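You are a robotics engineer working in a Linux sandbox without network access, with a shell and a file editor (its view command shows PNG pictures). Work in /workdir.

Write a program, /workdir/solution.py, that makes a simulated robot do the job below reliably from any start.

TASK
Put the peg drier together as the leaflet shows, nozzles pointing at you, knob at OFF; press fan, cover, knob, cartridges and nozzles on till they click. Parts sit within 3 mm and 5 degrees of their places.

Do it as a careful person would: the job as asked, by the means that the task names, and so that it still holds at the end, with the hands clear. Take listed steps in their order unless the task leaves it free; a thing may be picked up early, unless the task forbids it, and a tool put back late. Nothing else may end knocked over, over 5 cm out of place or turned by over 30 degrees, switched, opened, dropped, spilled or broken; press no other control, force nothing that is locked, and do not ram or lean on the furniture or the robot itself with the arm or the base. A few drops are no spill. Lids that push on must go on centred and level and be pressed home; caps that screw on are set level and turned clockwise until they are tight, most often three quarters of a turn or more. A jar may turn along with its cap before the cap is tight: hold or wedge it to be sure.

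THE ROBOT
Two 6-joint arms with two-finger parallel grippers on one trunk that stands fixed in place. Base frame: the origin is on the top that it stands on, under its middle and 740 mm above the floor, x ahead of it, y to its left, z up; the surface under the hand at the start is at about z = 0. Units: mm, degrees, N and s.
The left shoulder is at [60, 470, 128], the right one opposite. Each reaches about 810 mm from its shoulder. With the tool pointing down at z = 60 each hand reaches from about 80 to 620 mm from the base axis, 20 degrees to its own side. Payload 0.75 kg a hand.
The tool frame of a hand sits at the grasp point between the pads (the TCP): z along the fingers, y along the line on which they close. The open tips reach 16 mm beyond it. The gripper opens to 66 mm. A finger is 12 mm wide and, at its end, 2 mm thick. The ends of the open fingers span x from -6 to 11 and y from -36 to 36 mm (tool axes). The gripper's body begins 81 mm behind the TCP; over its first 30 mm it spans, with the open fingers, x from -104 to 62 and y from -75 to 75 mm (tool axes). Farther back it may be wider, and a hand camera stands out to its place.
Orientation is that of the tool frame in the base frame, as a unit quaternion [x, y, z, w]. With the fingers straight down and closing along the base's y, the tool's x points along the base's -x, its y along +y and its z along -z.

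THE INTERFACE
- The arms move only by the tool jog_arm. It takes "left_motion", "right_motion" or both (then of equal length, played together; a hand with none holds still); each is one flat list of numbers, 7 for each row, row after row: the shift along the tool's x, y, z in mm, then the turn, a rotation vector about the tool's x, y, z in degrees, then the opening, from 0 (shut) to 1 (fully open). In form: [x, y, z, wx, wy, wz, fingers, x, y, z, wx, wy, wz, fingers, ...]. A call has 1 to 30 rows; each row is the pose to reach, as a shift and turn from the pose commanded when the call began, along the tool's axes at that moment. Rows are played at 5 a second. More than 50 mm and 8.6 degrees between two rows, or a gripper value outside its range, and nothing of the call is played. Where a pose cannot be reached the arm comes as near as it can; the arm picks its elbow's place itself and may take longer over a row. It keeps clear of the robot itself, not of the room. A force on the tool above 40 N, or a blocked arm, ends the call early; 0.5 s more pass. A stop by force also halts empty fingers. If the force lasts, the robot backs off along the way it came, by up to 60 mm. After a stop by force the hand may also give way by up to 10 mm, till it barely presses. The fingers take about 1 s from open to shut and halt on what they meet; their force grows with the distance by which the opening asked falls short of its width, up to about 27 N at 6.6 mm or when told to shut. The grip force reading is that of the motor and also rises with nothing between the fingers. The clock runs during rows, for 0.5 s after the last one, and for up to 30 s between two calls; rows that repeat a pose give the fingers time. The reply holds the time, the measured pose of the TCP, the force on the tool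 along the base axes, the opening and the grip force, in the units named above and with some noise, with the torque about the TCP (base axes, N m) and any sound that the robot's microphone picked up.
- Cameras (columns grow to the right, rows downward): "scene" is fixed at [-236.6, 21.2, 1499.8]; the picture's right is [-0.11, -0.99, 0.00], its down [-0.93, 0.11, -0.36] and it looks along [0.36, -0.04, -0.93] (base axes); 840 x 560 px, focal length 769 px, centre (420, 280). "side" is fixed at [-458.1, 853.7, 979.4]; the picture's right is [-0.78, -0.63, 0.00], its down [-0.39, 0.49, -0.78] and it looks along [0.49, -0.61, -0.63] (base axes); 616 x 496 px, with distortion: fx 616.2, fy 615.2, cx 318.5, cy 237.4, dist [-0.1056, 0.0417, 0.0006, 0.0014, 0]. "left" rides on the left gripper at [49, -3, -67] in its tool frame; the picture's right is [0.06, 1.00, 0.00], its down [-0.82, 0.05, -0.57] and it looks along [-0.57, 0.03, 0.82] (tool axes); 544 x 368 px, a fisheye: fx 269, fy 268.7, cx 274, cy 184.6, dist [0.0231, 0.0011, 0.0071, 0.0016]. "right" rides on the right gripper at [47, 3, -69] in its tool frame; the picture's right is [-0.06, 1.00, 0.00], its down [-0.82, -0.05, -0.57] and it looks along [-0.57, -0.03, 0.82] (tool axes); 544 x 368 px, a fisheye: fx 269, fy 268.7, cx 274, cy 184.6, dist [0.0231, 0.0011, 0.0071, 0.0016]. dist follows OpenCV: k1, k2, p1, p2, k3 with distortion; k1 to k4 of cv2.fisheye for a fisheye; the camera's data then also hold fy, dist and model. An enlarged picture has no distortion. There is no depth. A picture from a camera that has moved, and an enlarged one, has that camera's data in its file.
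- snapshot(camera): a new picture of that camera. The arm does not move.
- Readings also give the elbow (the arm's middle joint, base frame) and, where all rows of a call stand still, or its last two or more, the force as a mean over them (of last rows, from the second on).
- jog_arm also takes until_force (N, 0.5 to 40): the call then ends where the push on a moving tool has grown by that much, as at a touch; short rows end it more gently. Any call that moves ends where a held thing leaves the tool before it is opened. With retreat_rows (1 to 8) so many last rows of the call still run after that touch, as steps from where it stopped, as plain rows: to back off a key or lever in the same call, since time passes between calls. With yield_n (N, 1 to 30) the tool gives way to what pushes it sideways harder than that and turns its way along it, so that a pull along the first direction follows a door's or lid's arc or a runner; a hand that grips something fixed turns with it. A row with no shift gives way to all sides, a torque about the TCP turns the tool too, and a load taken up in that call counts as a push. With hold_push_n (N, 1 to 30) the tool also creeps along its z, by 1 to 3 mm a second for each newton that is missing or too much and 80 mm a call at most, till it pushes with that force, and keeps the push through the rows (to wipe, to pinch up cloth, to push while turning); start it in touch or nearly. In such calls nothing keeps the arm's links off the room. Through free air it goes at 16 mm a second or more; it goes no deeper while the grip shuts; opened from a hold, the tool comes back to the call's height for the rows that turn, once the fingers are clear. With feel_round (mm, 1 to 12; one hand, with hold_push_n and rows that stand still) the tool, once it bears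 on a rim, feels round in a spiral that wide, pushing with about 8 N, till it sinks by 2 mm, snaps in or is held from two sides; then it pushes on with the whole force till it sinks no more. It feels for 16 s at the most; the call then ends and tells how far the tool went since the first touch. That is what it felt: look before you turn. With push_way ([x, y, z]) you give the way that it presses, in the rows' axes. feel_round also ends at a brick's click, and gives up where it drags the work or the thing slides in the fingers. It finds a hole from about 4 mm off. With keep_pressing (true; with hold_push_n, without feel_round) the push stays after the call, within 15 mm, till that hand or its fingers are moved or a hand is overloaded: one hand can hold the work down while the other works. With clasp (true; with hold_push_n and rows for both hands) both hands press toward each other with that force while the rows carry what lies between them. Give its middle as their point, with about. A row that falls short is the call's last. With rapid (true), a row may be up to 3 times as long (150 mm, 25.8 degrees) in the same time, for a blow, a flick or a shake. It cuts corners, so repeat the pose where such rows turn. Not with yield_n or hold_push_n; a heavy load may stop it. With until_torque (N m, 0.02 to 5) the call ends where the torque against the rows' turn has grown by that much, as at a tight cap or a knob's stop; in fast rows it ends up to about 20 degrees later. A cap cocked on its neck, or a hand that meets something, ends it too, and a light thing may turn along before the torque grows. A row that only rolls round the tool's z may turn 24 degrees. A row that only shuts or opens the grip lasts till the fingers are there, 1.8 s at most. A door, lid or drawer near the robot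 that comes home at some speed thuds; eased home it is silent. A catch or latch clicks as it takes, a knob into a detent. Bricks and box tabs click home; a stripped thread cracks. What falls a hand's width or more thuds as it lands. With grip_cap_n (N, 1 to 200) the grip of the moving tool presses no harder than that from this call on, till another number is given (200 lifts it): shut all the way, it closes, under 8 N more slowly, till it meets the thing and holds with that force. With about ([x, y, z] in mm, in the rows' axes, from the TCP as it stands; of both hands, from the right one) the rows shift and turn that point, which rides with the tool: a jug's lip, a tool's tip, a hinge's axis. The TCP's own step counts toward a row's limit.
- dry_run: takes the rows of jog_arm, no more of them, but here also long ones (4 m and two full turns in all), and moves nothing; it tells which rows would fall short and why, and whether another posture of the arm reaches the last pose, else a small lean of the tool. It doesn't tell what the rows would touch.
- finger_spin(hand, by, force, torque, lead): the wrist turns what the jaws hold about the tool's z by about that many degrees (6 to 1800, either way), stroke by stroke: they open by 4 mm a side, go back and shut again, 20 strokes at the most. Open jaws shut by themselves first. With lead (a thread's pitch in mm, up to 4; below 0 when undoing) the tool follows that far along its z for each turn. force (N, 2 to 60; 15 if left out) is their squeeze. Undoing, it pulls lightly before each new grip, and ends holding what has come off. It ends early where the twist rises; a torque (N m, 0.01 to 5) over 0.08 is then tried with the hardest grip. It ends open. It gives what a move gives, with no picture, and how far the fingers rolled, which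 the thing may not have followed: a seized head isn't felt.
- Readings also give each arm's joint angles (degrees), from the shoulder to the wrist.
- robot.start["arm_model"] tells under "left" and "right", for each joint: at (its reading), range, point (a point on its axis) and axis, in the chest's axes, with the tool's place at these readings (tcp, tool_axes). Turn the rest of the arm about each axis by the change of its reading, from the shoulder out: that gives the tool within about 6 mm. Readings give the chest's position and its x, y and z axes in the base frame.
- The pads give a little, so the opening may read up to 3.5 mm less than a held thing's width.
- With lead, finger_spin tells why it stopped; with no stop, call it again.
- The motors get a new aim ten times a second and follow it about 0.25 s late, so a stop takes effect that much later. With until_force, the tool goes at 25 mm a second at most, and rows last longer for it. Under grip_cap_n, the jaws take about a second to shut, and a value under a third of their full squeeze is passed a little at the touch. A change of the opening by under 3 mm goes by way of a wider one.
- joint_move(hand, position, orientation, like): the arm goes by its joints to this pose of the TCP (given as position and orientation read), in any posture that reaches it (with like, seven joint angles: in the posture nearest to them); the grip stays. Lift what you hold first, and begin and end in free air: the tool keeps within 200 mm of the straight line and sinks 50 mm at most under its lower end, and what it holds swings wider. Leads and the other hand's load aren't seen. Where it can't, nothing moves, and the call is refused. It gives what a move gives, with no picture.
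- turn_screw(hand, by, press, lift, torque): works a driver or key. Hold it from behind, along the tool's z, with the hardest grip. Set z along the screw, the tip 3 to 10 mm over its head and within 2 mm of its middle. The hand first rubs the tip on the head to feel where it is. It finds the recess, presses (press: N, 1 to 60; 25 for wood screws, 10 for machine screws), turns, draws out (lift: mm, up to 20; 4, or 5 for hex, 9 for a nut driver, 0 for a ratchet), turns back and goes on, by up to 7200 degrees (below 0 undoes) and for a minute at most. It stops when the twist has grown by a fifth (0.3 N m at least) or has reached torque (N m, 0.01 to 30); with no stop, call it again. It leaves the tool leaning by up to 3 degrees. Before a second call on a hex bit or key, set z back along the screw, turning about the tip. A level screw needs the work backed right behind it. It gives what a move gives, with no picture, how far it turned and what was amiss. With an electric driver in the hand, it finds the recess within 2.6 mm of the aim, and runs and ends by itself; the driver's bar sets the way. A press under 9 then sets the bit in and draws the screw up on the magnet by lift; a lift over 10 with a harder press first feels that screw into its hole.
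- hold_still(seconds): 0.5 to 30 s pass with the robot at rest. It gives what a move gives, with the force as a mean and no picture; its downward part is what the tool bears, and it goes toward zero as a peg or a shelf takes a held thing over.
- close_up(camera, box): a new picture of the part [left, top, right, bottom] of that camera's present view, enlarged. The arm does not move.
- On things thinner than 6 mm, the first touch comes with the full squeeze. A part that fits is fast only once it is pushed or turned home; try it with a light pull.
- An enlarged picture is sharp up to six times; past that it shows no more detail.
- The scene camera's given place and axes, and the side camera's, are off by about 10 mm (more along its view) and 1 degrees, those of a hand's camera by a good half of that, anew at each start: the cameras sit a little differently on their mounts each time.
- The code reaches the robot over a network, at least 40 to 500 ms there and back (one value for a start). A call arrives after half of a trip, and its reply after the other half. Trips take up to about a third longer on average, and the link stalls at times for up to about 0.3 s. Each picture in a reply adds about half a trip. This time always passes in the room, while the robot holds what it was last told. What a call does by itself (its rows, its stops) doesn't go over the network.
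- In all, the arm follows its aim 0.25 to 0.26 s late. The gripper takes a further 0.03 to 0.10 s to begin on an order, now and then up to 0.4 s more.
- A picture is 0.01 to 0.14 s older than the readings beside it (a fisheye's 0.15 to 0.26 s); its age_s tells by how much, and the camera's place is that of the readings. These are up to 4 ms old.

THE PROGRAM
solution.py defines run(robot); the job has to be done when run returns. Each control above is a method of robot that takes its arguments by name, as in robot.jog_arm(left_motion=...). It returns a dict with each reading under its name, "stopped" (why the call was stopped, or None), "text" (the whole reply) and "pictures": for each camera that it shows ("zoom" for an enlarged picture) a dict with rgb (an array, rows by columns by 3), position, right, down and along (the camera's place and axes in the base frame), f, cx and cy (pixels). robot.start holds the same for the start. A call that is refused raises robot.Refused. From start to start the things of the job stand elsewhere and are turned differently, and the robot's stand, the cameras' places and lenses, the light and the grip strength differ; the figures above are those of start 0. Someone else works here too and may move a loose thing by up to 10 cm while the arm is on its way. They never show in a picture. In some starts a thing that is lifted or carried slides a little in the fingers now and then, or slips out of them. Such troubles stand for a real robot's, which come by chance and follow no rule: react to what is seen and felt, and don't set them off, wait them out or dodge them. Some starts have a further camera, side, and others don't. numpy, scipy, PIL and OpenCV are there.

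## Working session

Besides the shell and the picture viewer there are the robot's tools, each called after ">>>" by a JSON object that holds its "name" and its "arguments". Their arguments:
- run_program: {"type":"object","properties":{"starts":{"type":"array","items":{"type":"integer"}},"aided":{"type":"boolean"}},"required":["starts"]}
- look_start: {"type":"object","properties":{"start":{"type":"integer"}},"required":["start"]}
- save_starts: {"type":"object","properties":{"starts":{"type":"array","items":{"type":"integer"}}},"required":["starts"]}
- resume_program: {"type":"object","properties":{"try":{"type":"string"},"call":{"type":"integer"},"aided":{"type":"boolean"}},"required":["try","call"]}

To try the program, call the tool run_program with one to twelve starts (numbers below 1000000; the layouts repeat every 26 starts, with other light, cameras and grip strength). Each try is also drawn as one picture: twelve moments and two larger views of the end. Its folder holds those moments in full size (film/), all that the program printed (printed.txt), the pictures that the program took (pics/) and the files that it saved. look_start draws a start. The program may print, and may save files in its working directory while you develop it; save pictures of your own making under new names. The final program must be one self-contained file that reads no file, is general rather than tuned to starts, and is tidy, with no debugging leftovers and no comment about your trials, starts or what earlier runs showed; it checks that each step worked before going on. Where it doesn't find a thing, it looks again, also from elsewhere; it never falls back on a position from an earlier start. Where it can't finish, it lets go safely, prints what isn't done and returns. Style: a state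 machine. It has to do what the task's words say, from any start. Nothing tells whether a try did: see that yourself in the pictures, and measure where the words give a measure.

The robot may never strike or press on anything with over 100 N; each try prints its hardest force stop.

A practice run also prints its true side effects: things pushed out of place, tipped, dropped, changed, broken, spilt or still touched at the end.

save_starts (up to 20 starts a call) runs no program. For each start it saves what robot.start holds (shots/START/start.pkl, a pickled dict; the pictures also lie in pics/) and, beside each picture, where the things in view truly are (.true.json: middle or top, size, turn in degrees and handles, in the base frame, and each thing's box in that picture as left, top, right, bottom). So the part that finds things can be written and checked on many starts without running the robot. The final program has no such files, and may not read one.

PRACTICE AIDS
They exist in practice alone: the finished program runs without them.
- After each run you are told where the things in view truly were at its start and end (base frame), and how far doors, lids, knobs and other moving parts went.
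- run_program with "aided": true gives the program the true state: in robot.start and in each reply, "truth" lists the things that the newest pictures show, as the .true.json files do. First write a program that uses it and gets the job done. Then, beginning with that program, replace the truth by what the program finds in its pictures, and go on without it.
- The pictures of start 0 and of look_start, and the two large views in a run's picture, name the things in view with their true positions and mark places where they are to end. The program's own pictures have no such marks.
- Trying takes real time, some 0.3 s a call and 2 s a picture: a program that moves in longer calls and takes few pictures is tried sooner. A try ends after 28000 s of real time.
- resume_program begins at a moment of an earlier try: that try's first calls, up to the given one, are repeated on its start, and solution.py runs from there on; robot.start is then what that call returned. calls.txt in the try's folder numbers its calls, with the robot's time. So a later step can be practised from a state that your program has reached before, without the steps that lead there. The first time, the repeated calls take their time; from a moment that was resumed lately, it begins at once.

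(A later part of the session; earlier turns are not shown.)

```bash
cd /workdir; wc -l src/*.py dev/*.py; cat build.py
```

```text
   148 src/a_geometry.py
   177 src/b_models.py
   247 src/c_vision.py
   357 src/d_arm.py
   160 src/e_survey.py
   263 src/f_plan.py
    35 src/g_calibration.py
    27 dev/dbg.py
    30 dev/fake.py
    29 dev/harness.py
    81 dev/k0.py
  1387 dev/lib.py
    23 dev/m1.py
    42 dev/m2.py
    51 dev/m3.py
    29 dev/m4.py
    25 dev/m5.py
    14 dev/m6.py
    25 dev/m7.py
    23 dev/m8.py
    11 dev/p1.py
    23 dev/p2.py
    11 dev/p3.py
     7 dev/p4.py
    39 dev/plan_test.py
     7 dev/sh.py
    25 dev/t1.py
    38 dev/t10.py
    42 dev/t2.py
    11 dev/t3.py
    22 dev/t4.py
    25 dev/t5.py
    14 dev/t6.py
    21 dev/t7.py
    47 dev/t8.py
    35 dev/t9.py
    77 dev/v0.py
   101 dev/x1.py
    26 dev/x2.py
    31 dev/x3.py
    35 dev/x4.py
  3821 total
import sys,glob
src=''.join(open(f).read() for f in sorted(glob.glob('/workdir/src/*.py')))
open('/workdir/dev/lib.py','w').write(src)
if len(sys.argv)>1:
    if sys.argv[1]=='final': open('/workdir/solution.py','w').write(src)
    else: open('/workdir/solution.py','w').write(src+'\n\n'+open('/workdir/dev/harness.py').read()+'\n\n'+''.join(open(f'/workdir/dev/{a}.py').read() for a in sys.argv[1:] if a!='dev'))
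```

```bash
cd /workdir; cat src/a_geometry.py src/b_models.py
```

```text
"""Assembles the peg shoe drier with two soft arms, guided by the cameras.

The arms are first calibrated against the drier's base. Each part is then found by fitting its shape
to the edges in pictures, picked up, measured again in the hand, lined up with its seat, pressed home
and checked. Units are mm, degrees and N; a pose is a 4 x 4 matrix in the robot's base frame.
"""
import time
from dataclasses import dataclass, field
from enum import Enum, auto
from itertools import product

import cv2
import numpy as np
from scipy.optimize import least_squares
from scipy.sparse.csgraph import dijkstra
from scipy.spatial import ConvexHull
from scipy.spatial.transform import Rotation


# ---------------------------------------------------------------- poses and convex bodies

X, Y, Z = 0, 1, 2
inv = np.linalg.inv


def norm(vectors):
    return np.linalg.norm(vectors, axis=-1)


def unit(vectors):
    return vectors / (norm(vectors)[..., None] + 1e-12)


def wrap(degrees, period=360):
    return (degrees + period / 2) % period - period / 2


def shift(x=0.0, y=0.0, z=0.0):
    pose = np.tile(np.eye(4), np.broadcast(x, y, z).shape + (1, 1))
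    pose[..., X, 3], pose[..., Y, 3], pose[..., Z, 3] = x, y, z
    return pose


def turn(axis, degrees):
    angle = np.radians(degrees)
    pose = np.tile(np.eye(4), np.shape(angle) + (1, 1))
    i, j = (axis + 1) % 3, (axis + 2) % 3
    pose[..., i, i] = pose[..., j, j] = np.cos(angle)
    pose[..., j, i], pose[..., i, j] = np.sin(angle), -np.sin(angle)
    return pose


def pose_of(motion):
    """The pose for a shift and a rotation vector, given as six numbers."""
    motion = np.asarray(motion, float)
    pose = shift(*motion.T[:3])
    pose[..., :3, :3] = Rotation.from_rotvec(motion[..., 3:], degrees=True).as_matrix()
    return pose


def motion_of(pose):
    spin = Rotation.from_matrix(pose[..., :3, :3]).as_rotvec(degrees=True)
    return np.concatenate([pose[..., :3, 3], spin], -1)


def carry(pose, points):
    return np.asarray(points) @ np.swapaxes(pose[..., :3, :3], -1, -2) + pose[..., None, :3, 3]


def place_of(pose):
    return pose[..., :3, 3]


def yaw_of(pose):
    return np.degrees(np.arctan2(pose[..., Y, X], pose[..., X, X]))


def tilt_of(pose):
    return np.degrees(np.arccos(np.clip(pose[..., Z, Z], -1, 1)))


def level(pose, height):
    """The pose set upright at the given height."""
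    return shift(pose[X, 3], pose[Y, 3], height) @ turn(Z, yaw_of(pose))


class Solid:
    """A convex body, kept as its corners and its bounding planes."""

    def __init__(self, corners, planes=None):
        self.corners = np.asarray(corners, float)
        if planes is None:
            planes = np.unique(ConvexHull(self.corners).equations.round(4), axis=0)
        self.planes = planes
        self.low, self.high = self.corners.min(0), self.corners.max(0)

    def at(self, pose):
        return Solid(carry(pose, self.corners), self.planes @ inv(pose))

    def heights(self, points):
        """How far the points lie outside each of the planes."""
        return points @ self.planes[:, :3].T + self.planes[:, 3]

    def hides(self, eye, points, margin):
        """Which points lie behind this body, grown by the margin, as seen from the eye."""
        start, end = self.heights(eye) - margin, self.heights(points) - margin
        crossing = start / (start - end + 1e-12)
        enter = np.where(start > 0, np.where(end < 0, crossing, np.inf), 0).max(1)
        leave = np.where((start <= 0) & (end > 0), crossing, 1).min(1)
        return enter < leave

    def beads(self):
        """Balls (x, y, z, radius) that fill the body's bounding box."""
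        radius = (self.high - self.low).min() / 2
        counts = np.ceil((self.high - self.low - 2 * radius) / (1.3 * radius) + 0.8).astype(int)
        rows = [np.linspace(a + radius, b - radius, n) for a, b, n in zip(self.low, self.high, counts)]
        return np.array([(*centre, 1.25 * radius) for centre in product(*rows)])


def block(xs, ys, zs):
    return Solid(list(product(xs, ys, zs)))


def ring(radius, height=0.0, count=36):
    angle = (np.arange(count) + 0.3) * 2 * np.pi / count
    return np.stack([radius * np.cos(angle), radius * np.sin(angle), np.full(count, float(height))], 1)


def lathe(*profile):
    """The round body through the given (radius, height) pairs."""
    return Solid(np.vstack([ring(radius, height) for radius, height in profile]))


def clearance(centres, radii, solids, limit):
    """The least gap between each set of balls (..., n, 3) and the solids, up to the limit."""
    points = centres.reshape(-1, 3)
    radii = np.broadcast_to(radii, centres.shape[:-1]).ravel()
    gaps = np.full(len(points), float(limit))
    reach = limit + radii.max()
    low, high = points.min(0) - reach, points.max(0) + reach
    for solid in solids:
        if (solid.high > low).all() and (solid.low < high).all():
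            beyond = np.maximum(solid.low - points, points - solid.high)
            beyond = np.maximum(np.maximum(beyond[:, X], beyond[:, Y]), beyond[:, Z])
            near = np.flatnonzero(beyond - radii < gaps)
            distance = np.maximum(solid.heights(points[near]).max(1), beyond[near])
            gaps[near] = np.minimum(gaps[near], distance - radii[near])
    return gaps.reshape(centres.shape[:-1]).min(-1)


# ---------------------------------------------------------------- shapes of the parts

def mark(points, across, sight=(-1.0, 1.0)):
    """Edge points on an upward face: place, way from strong to weak, face normal and range of sight."""
    count = len(points)
    return np.hstack([points, across, np.tile([0, 0, 1.0], (count, 1)), np.tile(sight, (count, 1))])


def circle(x, y, z, radius, outward=1, sight=(-1.0, 1.0)):
    ways = ring(1.0, count=int(np.clip(2.5 * radius, 20, 44)))
    return mark([x, y, z] + radius * ways, outward * ways, sight)


def rectangle(x, y, z, half_x, half_y, outward=1, sight=(-1.0, 1.0), spacing=2.5):
    points, ways = [], []
    for side, (depth, length) in enumerate([(half_x, half_y), (half_y, half_x)] * 2):
        pose = shift(x, y, z) @ turn(Z, 90 * side)
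        along = np.linspace(-0.85, 0.85, max(2, int(2 * length / spacing))) * length
        points += [carry(pose, [(depth, a, 0) for a in along])]
        ways += [outward * pose[:3, X]] * len(along)
    return mark(np.vstack(points), np.array(ways), sight)


def posed(pose, marks):
    spin = pose[:3, :3].T
    return np.hstack([carry(pose, marks[:, :3]), marks[:, 3:6] @ spin, marks[:, 6:9] @ spin, marks[:, 9:]])


class Model:
    """A thing's shape, with its origin under its middle: convex bodies, and edges that show on them.

    `shade` names the picture channel in which the outline shows; `marks` maps channels to further edges.
    `period` is the turn after which it looks the same (0 if round); `lies` gives the ways it can lie on its
    side, each as a spin about its own axis and a tilt.
    """

    def __init__(self, name, shade, solids, period=360, lies=(), **marks):
        self.name, self.shade, self.solids, self.period = name, shade, solids, period
        self.marks = {channel: np.vstack(edges) for channel, edges in marks.items()}
        self.corners = np.vstack([solid.corners for solid in solids])
        low, high = self.corners.min(0), self.corners.max(0)
        self.middle, self.height, self.radius = (low + high) / 2, high[Z], norm(high - low) / 2
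        self.beads = np.vstack([solid.beads() for solid in solids])
        self.rests = [self.resting(turn(Y, tilt) @ turn(Z, spin)) for spin, tilt in [(0, 0), *lies]]

    def resting(self, pose, floor=0.0, place=(0, 0)):
        """The pose moved so that the thing touches the floor with its middle over the place."""
        x, y = place - carry(pose, [self.middle])[0, :2]
        return shift(x, y, floor - carry(pose, self.corners)[:, Z].min()) @ pose


def rounded_block(half_x, half_y, height, edge):
    cuts = [(a, b, c) for a, b, c in product((0, edge), repeat=3) if a + b + c == 2 * edge]
    return Solid([(i * (half_x - a), j * (half_y - b), height / 2 + k * (height / 2 - c))
                  for a, b, c in cuts for i, j, k in product((-1, 1), repeat=3)])


def nozzle_model():
    """A cup that tapers along a curve to a mouth, which looks along -y."""
    ahead, heights, leans, radii = np.array([(0, 28, 0, 16.3), (0.9, 37.4, 11, 16.1), (3.6, 46.1, 23, 15.8),
                                             (8, 54, 34, 15.2), (13.9, 61.3, 43, 14.4), (21.4, 68.3, 50, 13.3),
                                             (30.2, 75.2, 54, 12)]).T
    poses = shift(0, -ahead, heights) @ turn(X, leans)
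    rings = [carry(pose, ring(radius, count=24)) for pose, radius in zip(poses, radii)]
    solids = [lathe((16.9, 0), (16.9, 28.5))] + [Solid(np.vstack(pair)) for pair in zip(rings, rings[1:])]
    return Model("nozzle", "orange", solids, lies=[(11, 90), (169, 90), (270, 105)],
                 bright=[posed(poses[-1], circle(0, 0, -0.1, 8.95, -1))])


DECK = 62.0
SOCKETS = [(-120, 50), (-120, -50), (120, 50), (120, -50)]
BAYS = [(-58.1, -4.5), (58.1, -4.5)]
WELL, PIN = (0, 45), (0, -52)
LABELS = np.array([(-30.5, -52, 0), (30.5, -52, 0), (0, -82.5, 0), (0, -21, 0)])


def base_model():
    """The base, with its origin on the deck and its front toward -y."""
    far, near = (0.2, 1), (-1, -0.25)
    solids = [block((-160, 160), (-95, 95), (-DECK, 0)), lathe((3, 0), (3, 10)).at(shift(*PIN))]
    edges = [rectangle(0, 0, 0, 160, 95, -1, (0.02, 1), 6), circle(*WELL, 0, 26.2, -1, far)]
    for x, y in SOCKETS:
        solids += [lathe((16.5, 0), (16.5, 7)).at(shift(x, y))]
        edges += [circle(x, y, 7, 16.5, 1, far), circle(x, y, 7, 13.3, -1, far), circle(x, y, 0, 16.5, -1, near)]
    for x, y in BAYS:
        solids += [block((x - 12, x + 12), (y - 18.5, y + 18.5), (0, 14))]
        edges += [rectangle(x, y, 14, 12, 18.5, 1, far, 4), rectangle(x, y, 14, 9.5, 15.5, -1, far, 4),
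                  rectangle(x, y, 0, 12, 18.5, -1, near, 4)]
    return Model("base", None, solids, bright=edges)


def leaflet_model():
    """The leaflet on its wedge, with its origin under its lower edge."""
    face = shift(z=1) @ turn(X, 60)
    wedge = Solid([(x, y, z) for x in (-212, 212) for y, z in ((0, 0), (152, 265), (190, 265), (190, 0))])
    cells = np.array([(x, 184.5, 0) for x in range(-95, 200, 8)])
    prints = [rectangle(101, 45.5, 0, 57.5, 34.3, -1, spacing=5), mark(cells, np.tile([0, 1, 0], (len(cells), 1)))]
    return Model("leaflet", None, [wedge], any=[posed(face, rectangle(0, 152, 0, 211.5, 152, spacing=12))],
                 bright=[posed(face, marks) for marks in prints])


def rack_model():
    places = (-90, -30, 30, 90)
    solids = [block((-120, 120), (-70, 73), (0, 8)), block((-120, 120), (13, 73), (8, 32))]
    solids += [lathe((11.5, 8), (11.5, 24)).at(shift(x, -40)) for x in places]
    return Model("rack", "wood", solids, bright=[circle(x, 43, 32, 14, -1) for x in places])


TABLE = Model("table", None, [block((-400, 400), (-600, 600), (-40, 0))],
              bright=[rectangle(0, 0, 0, 400, 600, spacing=12)])
LEAFLET, RACK, BASE = leaflet_model(), rack_model(), base_model()
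FAN = Model("fan", "red", [lathe((21, 0), (21, 2.4)), lathe((6.9, 2.4), (6.9, 31), (6.2, 32))], 0, [(0, 116)])
FILTER = Model("filter", "any", [lathe((25.5, 0), (25.5, 26))], 0, [(0, 90)],
               bright=[circle(0, 0, 26, 10.8), circle(0, 0, 26, 25.5, -1)])
COVER = Model("cover", "teal", [lathe((29.5, 0), (29.5, 23.3), (28.2, 24.4))], 0, [(0, 90)],
              bright=[circle(0, 0, 25, r + 1.15 * way, -way) for r in (6.9, 11.9, 16.9, 21.9) for way in (-1, 1)])
CARTRIDGE = Model("cartridge", "green", [rounded_block(9, 15, 40, 1.0)], 180, [(0, 90), (90, 90)],
                  bright=[posed(turn(Z, side) @ turn(X, 90), rectangle(0, z, 9, 10.5, 1.05, -1, (-0.7, 0.7)))
                          for side in (90, 270) for z in (21.3, 25.7, 30.0, 34.4)])
KNOB = Model("knob", "orange", [lathe((16, 0), (16, 13), (14.9, 18.6), (13.6, 19.8))], 360, [(0, 90)],
             orange=[rectangle(0, 8.3, 20, 1.65, 6.3, -1, spacing=0.8)])
TRAY = Model("tray", "teal", [block((-29, 29), (-85, 85), (0, 16))], 180,
             teal=[circle(0, y, 2, 17.3, -1) for y in (-50, 50)])
TUBE = Model("tube", "any", [lathe((12, 0), (13, 1.5), (13, 27)), lathe((21, 27), (21, 30)),
                             lathe((15, 30), (15, 145)), lathe((13, 145), (13, 160.2), (11, 162.5))],
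             0, [(0, 93), (0, 65), (0, 115)], bright=[circle(0, 0, 163, 9.3, -1)])
NOZZLE = nozzle_model()


@dataclass(eq=False)
class Thing:
    model: Model
    pose: np.ndarray
    examined: bool = False

    def solids(self):
        return [solid.at(self.pose) for solid in self.model.solids]

    @property
    def middle(self):
        return carry(self.pose, [self.model.middle])[0]

    @property
    def upright(self):
        return tilt_of(self.pose) < 10

    @property
    def corners(self):
        return carry(self.pose, self.model.corners)


def solids_of(things):
    return [solid for thing in things for solid in thing.solids()]


@dataclass(eq=False)
class Seat:
    """A part's place on the base; `entry` is how far above it the part first meets something."""
    model: Model
    pose: np.ndarray
    entry: float
    clicks: bool
    filled: bool = False


def leaflet_steps():
    """The seats in the leaflet's order, grouped into steps within which the order is free."""
    return [[Seat(FAN, shift(*WELL, -20), 20, True)],
            [Seat(FILTER, shift(*WELL, -7), 17, False)],
            [Seat(COVER, shift(*WELL), 19, True)],
            [Seat(CARTRIDGE, shift(*bay), 14, True) for bay in BAYS],
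            [Seat(KNOB, shift(*PIN), 10, True)],
            [Seat(TRAY, shift(x), 7, False) for x in (-120, 120)],
            [Seat(TUBE, shift(*socket, -20), 27, False) for socket in SOCKETS],
            [Seat(NOZZLE, shift(*socket, 125), 18, True) for socket in SOCKETS]]
```

```bash
cd /workdir; cat src/c_vision.py
```

```text
# ---------------------------------------------------------------- fitting shapes to pictures

HUES = {"orange": (0.86, 0.51), "red": (1.0, 0.04), "green": (-0.7, 0.71), "teal": (-0.99, -0.1),
        "wood": (0.61, 0.79)}


def camera_pose(picture):
    axes = np.stack([picture["right"], picture["down"], picture["along"]], 1)
    pose = shift(*picture["position"])
    pose[:3, :3] = Rotation.from_matrix(axes).as_matrix()
    return pose


def white_of(picture):
    """The colour of the bright grey surfaces, which fill most of any wide picture."""
    pixels = picture["rgb"][::4, ::4].reshape(-1, 3).astype(np.float32)
    grey = pixels.mean(1)
    return np.median(pixels[(grey >= np.percentile(grey, 60)) & (grey <= np.percentile(grey, 90))], 0)


def sample(image, pixels):
    x, y = pixels.astype(np.float32).transpose(2, 0, 1)
    return cv2.remap(image, x, y, cv2.INTER_LINEAR, borderMode=cv2.BORDER_CONSTANT)


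class View:
    """An undistorted picture, the pose of its camera, and the bodies that may block its sight."""

    def __init__(self, rgb, f, centre, pose, screens=()):
        self.rgb, self.f, self.centre, self.pose, self.screens = rgb, f, centre, pose, list(screens)
        self.size, self.channels = np.array(rgb.shape[1::-1]), {}
        self.known = cv2.erode(np.uint8(rgb[..., 0] > 0), np.ones((7, 7)), borderValue=0)

    @classmethod
    def of(cls, picture, pose, white):
        rgb = picture["rgb"].astype(np.float32) / white
        rgb = (cv2.GaussianBlur(rgb, (0, 0), 0.8) + 1e-3) * picture.get("known", 1)
        return cls(rgb, picture["f"], np.array([picture["cx"], picture["cy"]]) - 0.5, pose)

    def part(self, pixels, border, shrink=1.0):
        """The part of the view that holds the pixels, made smaller by a factor."""
        low, high = np.floor(pixels.min(0) - border), np.ceil(pixels.max(0) + border)
        rgb = cv2.warpAffine(self.rgb, np.column_stack([np.eye(2), -low]), (high - low).astype(int),
                             flags=cv2.INTER_NEAREST)
        rgb = cv2.resize(rgb, None, fx=shrink, fy=shrink, interpolation=cv2.INTER_AREA)
        return View(rgb, self.f * shrink, (self.centre - low + 0.5) * shrink - 0.5, self.pose, self.screens)

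    @property
    def eye(self):
        return place_of(self.pose)

    def depths(self, points):
        return np.maximum((points - self.eye) @ self.pose[:3, Z], 1.0)

    def pixels(self, points):
        return (points - self.eye) @ self.pose[:3, :2] * (self.f / self.depths(points))[..., None] + self.centre

    def shows(self, points):
        return sample(self.known, self.pixels(points)[None])[0] > 0

    def scale_at(self, point):
        """The size of a pixel there."""
        return self.depths(point) / self.f

    def point_at(self, pixel, height):
        """Where the line of sight through a pixel reaches the given height."""
        ray = self.pose[:3, :3] @ np.append((pixel - self.centre) / self.f, 1)
        return self.eye + ray * (height - self.eye[Z]) / min(ray[Z], -1e-3)

    def channel(self, name):
        """How strongly each pixel shows one of the hues, or else its brightness."""
        if name not in self.channels:
            red, green, blue = cv2.split(self.rgb)
            grey = (red + green + blue) / 3
            if name in HUES:
                u, v = HUES[name]
                along, across = (red - green) * u + (green - blue) * v, (red - green) * v - (green - blue) * u
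                self.channels[name] = np.clip((along - 2 * np.abs(across)) / (grey + 0.1), 0, 0.7)
            else:
                self.channels[name] = np.log(grey + 0.15)
        return self.channels[name]

    def silhouette(self, solids, border=0):
        """The pixels that the solids cover, and those within a border."""
        cover = np.zeros(self.size[::-1], np.uint8)
        for solid in solids:
            if self.depths(solid.corners).min() > 1:
                hull = cv2.convexHull(np.int32(self.pixels(solid.corners).clip(-1e5, 1e5) * 16))
                cv2.fillConvexPoly(cover, hull, 1, shift=4)
        return cv2.dilate(cover, np.ones((2 * int(border) + 1,) * 2)) > 0

    def hidden(self, points, solids, margin):
        """Which of the points lie behind any of the solids."""
        near = points + unit(self.eye - points) * (1 + 2 * max(margin, 0))
        low, high = np.minimum(points.min(0), self.eye) - margin, np.maximum(points.max(0), self.eye) + margin
        hidden = np.zeros(len(points), bool)
        for solid in solids:
            if (solid.high > low).all() and (solid.low < high).all():
                size = norm(solid.high - solid.low) / 2 + 2 * abs(margin)
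                close = norm(np.cross((solid.high + solid.low) / 2 - self.eye, unit(near - self.eye))) < size
                hidden[close] |= solid.hides(self.eye, near[close], margin)
        return hidden


def outline(view, model, pose):
    """Evenly spaced points on a thing's outline, and the outline's normals there."""
    cover = np.zeros(view.size[::-1], np.uint8)
    spacing = norm(np.ptp(view.pixels(carry(pose, model.corners)).clip(0, view.size), axis=0)) / 70 + 0.5
    points, tangents = [], []
    for solid in model.solids:
        corners = carry(pose, solid.corners)
        pixels = view.pixels(corners).clip(-1e4, 1e4)
        order = cv2.convexHull(pixels.astype(np.float32), returnPoints=False)[:, 0]
        cv2.fillConvexPoly(cover, (pixels[order] * 16).astype(np.int32), 1, shift=4)
        order = np.append(order, order[0])
        corners = corners[order]
        sides = np.diff(corners, axis=0)
        ends = np.append(0, norm(np.diff(pixels[order], axis=0)).cumsum())
        stations = np.arange(0.5, ends[-1], max(spacing, ends[-1] / 400))
        index = np.searchsorted(ends, stations) - 1
        points += [corners[index] + sides[index] * ((stations - ends[index]) / np.diff(ends)[index])[:, None]]
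        tangents += [sides[index]]
    points = np.vstack(points)
    normals = unit(np.cross(np.vstack(tangents), points - view.eye))
    outside = view.pixels(points) + 2 * unit(normals @ view.pose[:3, :2])
    free = sample(cover, outside[None])[0] == 0
    return points[free], normals[free]


def edges_of(view, model, pose, screened=True):
    """Yields the edges that should show, for each channel, as points and normals from strong to weak."""
    sets = [(model.shade, *outline(view, model, pose))] if model.shade else []
    for channel, marks in model.marks.items():
        points, across, facing, sight = np.hsplit(posed(pose, marks), [3, 6, 9])
        back = unit(view.eye - points)
        lean = (back * across).sum(1)
        seen = ((back * facing).sum(1) > 0.25) & (lean >= sight[:, 0]) & (lean <= sight[:, 1])
        sets += [(channel, points[seen], unit(np.cross(np.cross(facing, across), back))[seen])]
    for channel, points, normals in sets:
        seen = view.shows(points) if screened and len(points) else np.ones(len(points), bool)
        if screened and seen.any():
            seen[seen] = ~view.hidden(points[seen], view.screens, 1.5)
        if seen.any():
            yield channel, points[seen], normals[seen]


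def match_edges(view, model, pose, reach):
    """For each edge point: place, normal, offset to the edge in the picture, its strength and mm per pixel."""
    matches = [np.zeros((0, 9))]
    for channel, points, normals in edges_of(view, model, pose):
        ways = normals @ view.pose[:3, :2]
        scales = view.scale_at(points) * norm(ways)
        span = int(np.clip(reach / np.median(scales), 3, 60))
        steps = np.arange(-span - 2, span + 3)
        pixels = view.pixels(points)[:, None] + unit(ways)[:, None] * steps[:, None]
        profile = sample(view.channel(channel), pixels.clip(0, view.size - 1))
        drop = profile[:, :-2] - profile[:, 2:]
        if channel == "any":
            drop = np.abs(drop)
        before, peak, after = drop[:, :-2], drop[:, 1:-1], drop[:, 2:]
        steps = steps[2:-2]
        merit = np.sqrt(peak.clip(0)) * np.exp(-0.5 * (steps / (0.7 * span)) ** 2) * (peak >= before) * (peak >= after)
        best = np.arange(len(points)), merit.argmax(1)
        bend = np.minimum(before[best] - 2 * peak[best] + after[best], -1e-6)
        offsets = (steps[best[1]] + (0.5 * (before[best] - after[best]) / bend).clip(-0.5, 0.5)) * scales
        strength = (peak[best] / (0.08 if channel in HUES else 0.05) - 0.25).clip(0, 1) * (merit[best] > 0)
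        matches += [np.column_stack([points, normals, offsets, strength, scales])]
    return np.vstack(matches)


def converge(views, model, pivot, local, spread, reach, motion):
    """Matches edges and corrects the pose in turn, within an ever shorter reach."""
    prior, pose, agreement = np.diag(1 / spread ** 2), pivot @ pose_of(motion) @ local, 0.0
    for width in [*np.geomspace(reach, 1.0, 2 + int(np.log2(reach) * 1.5)), 1.0]:
        matches = np.vstack([match_edges(view, model, pose, width) for view in views])
        if len(matches) < 12:
            return pose, 0.0
        points, normals, (offsets, strength, scales) = matches[:, :3], matches[:, 3:6], matches[:, 6:].T
        normals = normals @ pivot[:3, :3]
        slopes = np.hstack([normals, np.radians(np.cross(carry(inv(pivot), points) - motion[:3], normals))])
        noise = np.hypot(0.15, 0.4 * scales)
        trust = strength / noise ** 2 * min(1.0, 40 * len(views) / len(matches))
        step = np.zeros(6)
        for slack in (1.0, 0.5, 0.3, 0.2):
            weights = trust / (1 + ((slopes @ step - offsets) / np.maximum(slack * width, 1.5 * noise)) ** 2) ** 2
            step = np.linalg.solve(slopes.T * weights @ slopes + prior, slopes.T @ (weights * offsets) - prior @ motion)
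        motion = motion + step
        pose = pivot @ pose_of(motion) @ local
        agreement = np.mean(strength * (np.abs(slopes @ step - offsets) < np.hypot(0.5, scales)))
    return pose, agreement


def fit(views, model, pose, spread, reach, pivot=None, tries=5):
    """Moves a pose till the model's edges lie on those in the views; gives it, and the share that do.

    `spread` tells how far the pose may be off along and about the axes of `pivot`, which is upright and in
    the thing's middle if left out. Edges are first sought within `reach`, from up to `tries` first guesses.
    """
    if pivot is None:
        pivot = shift(*carry(pose, [model.middle])[0])
    spread, best = np.asarray(spread, float), (pose, 0.0)
    scatter = np.minimum(spread, [reach] * 3 + [np.degrees(reach / model.radius)] * 3)
    guesses = np.vstack([np.zeros(6), np.random.default_rng(0).normal(size=(tries - 1, 6)) * scatter * 0.7])
    for guess in guesses:
        result = converge(views, model, pivot, inv(pivot) @ pose, spread, reach, guess)
        best = max(best, result, key=lambda entry: entry[1])
        if best[1] > 0.93:
            break
    return best


def doubled(ways):
    """Directions in a picture with their angles doubled, so that opposite ones become the same."""
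    x, y = ways[..., X], ways[..., Y]
    return np.stack([x * x - y * y, 2 * x * y], -1) / (np.hypot(x, y)[..., None] + 1e-6)


def search(view, model, poses, radius, blanks=()):
    """Slides each pose over the table, up to `radius`, to where it fits best; gives them best first.

    Edges that lie on any of the solids in `blanks` do not count.
    """
    middles = carry(poses, [model.middle])[:, 0]
    scale = view.scale_at(middles[0])
    shrink = min(1.0, scale / np.clip(model.radius / 40, 0.8, 2.5))
    span = int(radius / scale * shrink) + 1
    corners = view.pixels(carry(poses, model.corners[::1 + len(model.corners) // 60])).reshape(-1, 2)
    small = view.part(corners.clip(-view.size / 2, 1.5 * view.size), (span + 4) / shrink, shrink)
    counted, fields, ranked = small.known & ~small.silhouette(blanks, 2), {}, []
    for pose, middle in zip(poses, middles):
        scores, count = np.zeros((2 * span + 1,) * 2), 0
        for channel, points, normals in edges_of(small, model, pose, screened=False):
            if channel not in fields:
                slope = np.dstack(np.gradient(cv2.GaussianBlur(small.channel(channel), (0, 0), 0.8))[::-1])
                fall = -slope * (counted / (norm(slope) + 0.025))[..., None]
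                fields[channel] = np.float32(doubled(fall) if channel == "any" else fall)
            stencil = np.zeros((*(small.size[::-1] - 2 * span), 2), np.float32)
            ways = unit(normals @ view.pose[:3, :2])
            x, y = (small.pixels(points).round() - span).clip(0, small.size - 2 * span - 1).astype(int).T
            np.add.at(stencil, (y, x), doubled(ways) if channel == "any" else ways)
            scores, count = scores + cv2.matchTemplate(fields[channel], stencil, cv2.TM_CCORR), count + len(points)
        _, best, _, slide = cv2.minMaxLoc(scores)
        moved = small.point_at(small.pixels(middle) + slide - span, middle[Z])
        ranked += [(best / (count + 20), shift(*(moved - middle)) @ pose)]
    return [pose for _, pose in sorted(ranked, key=lambda entry: -entry[0])]
```

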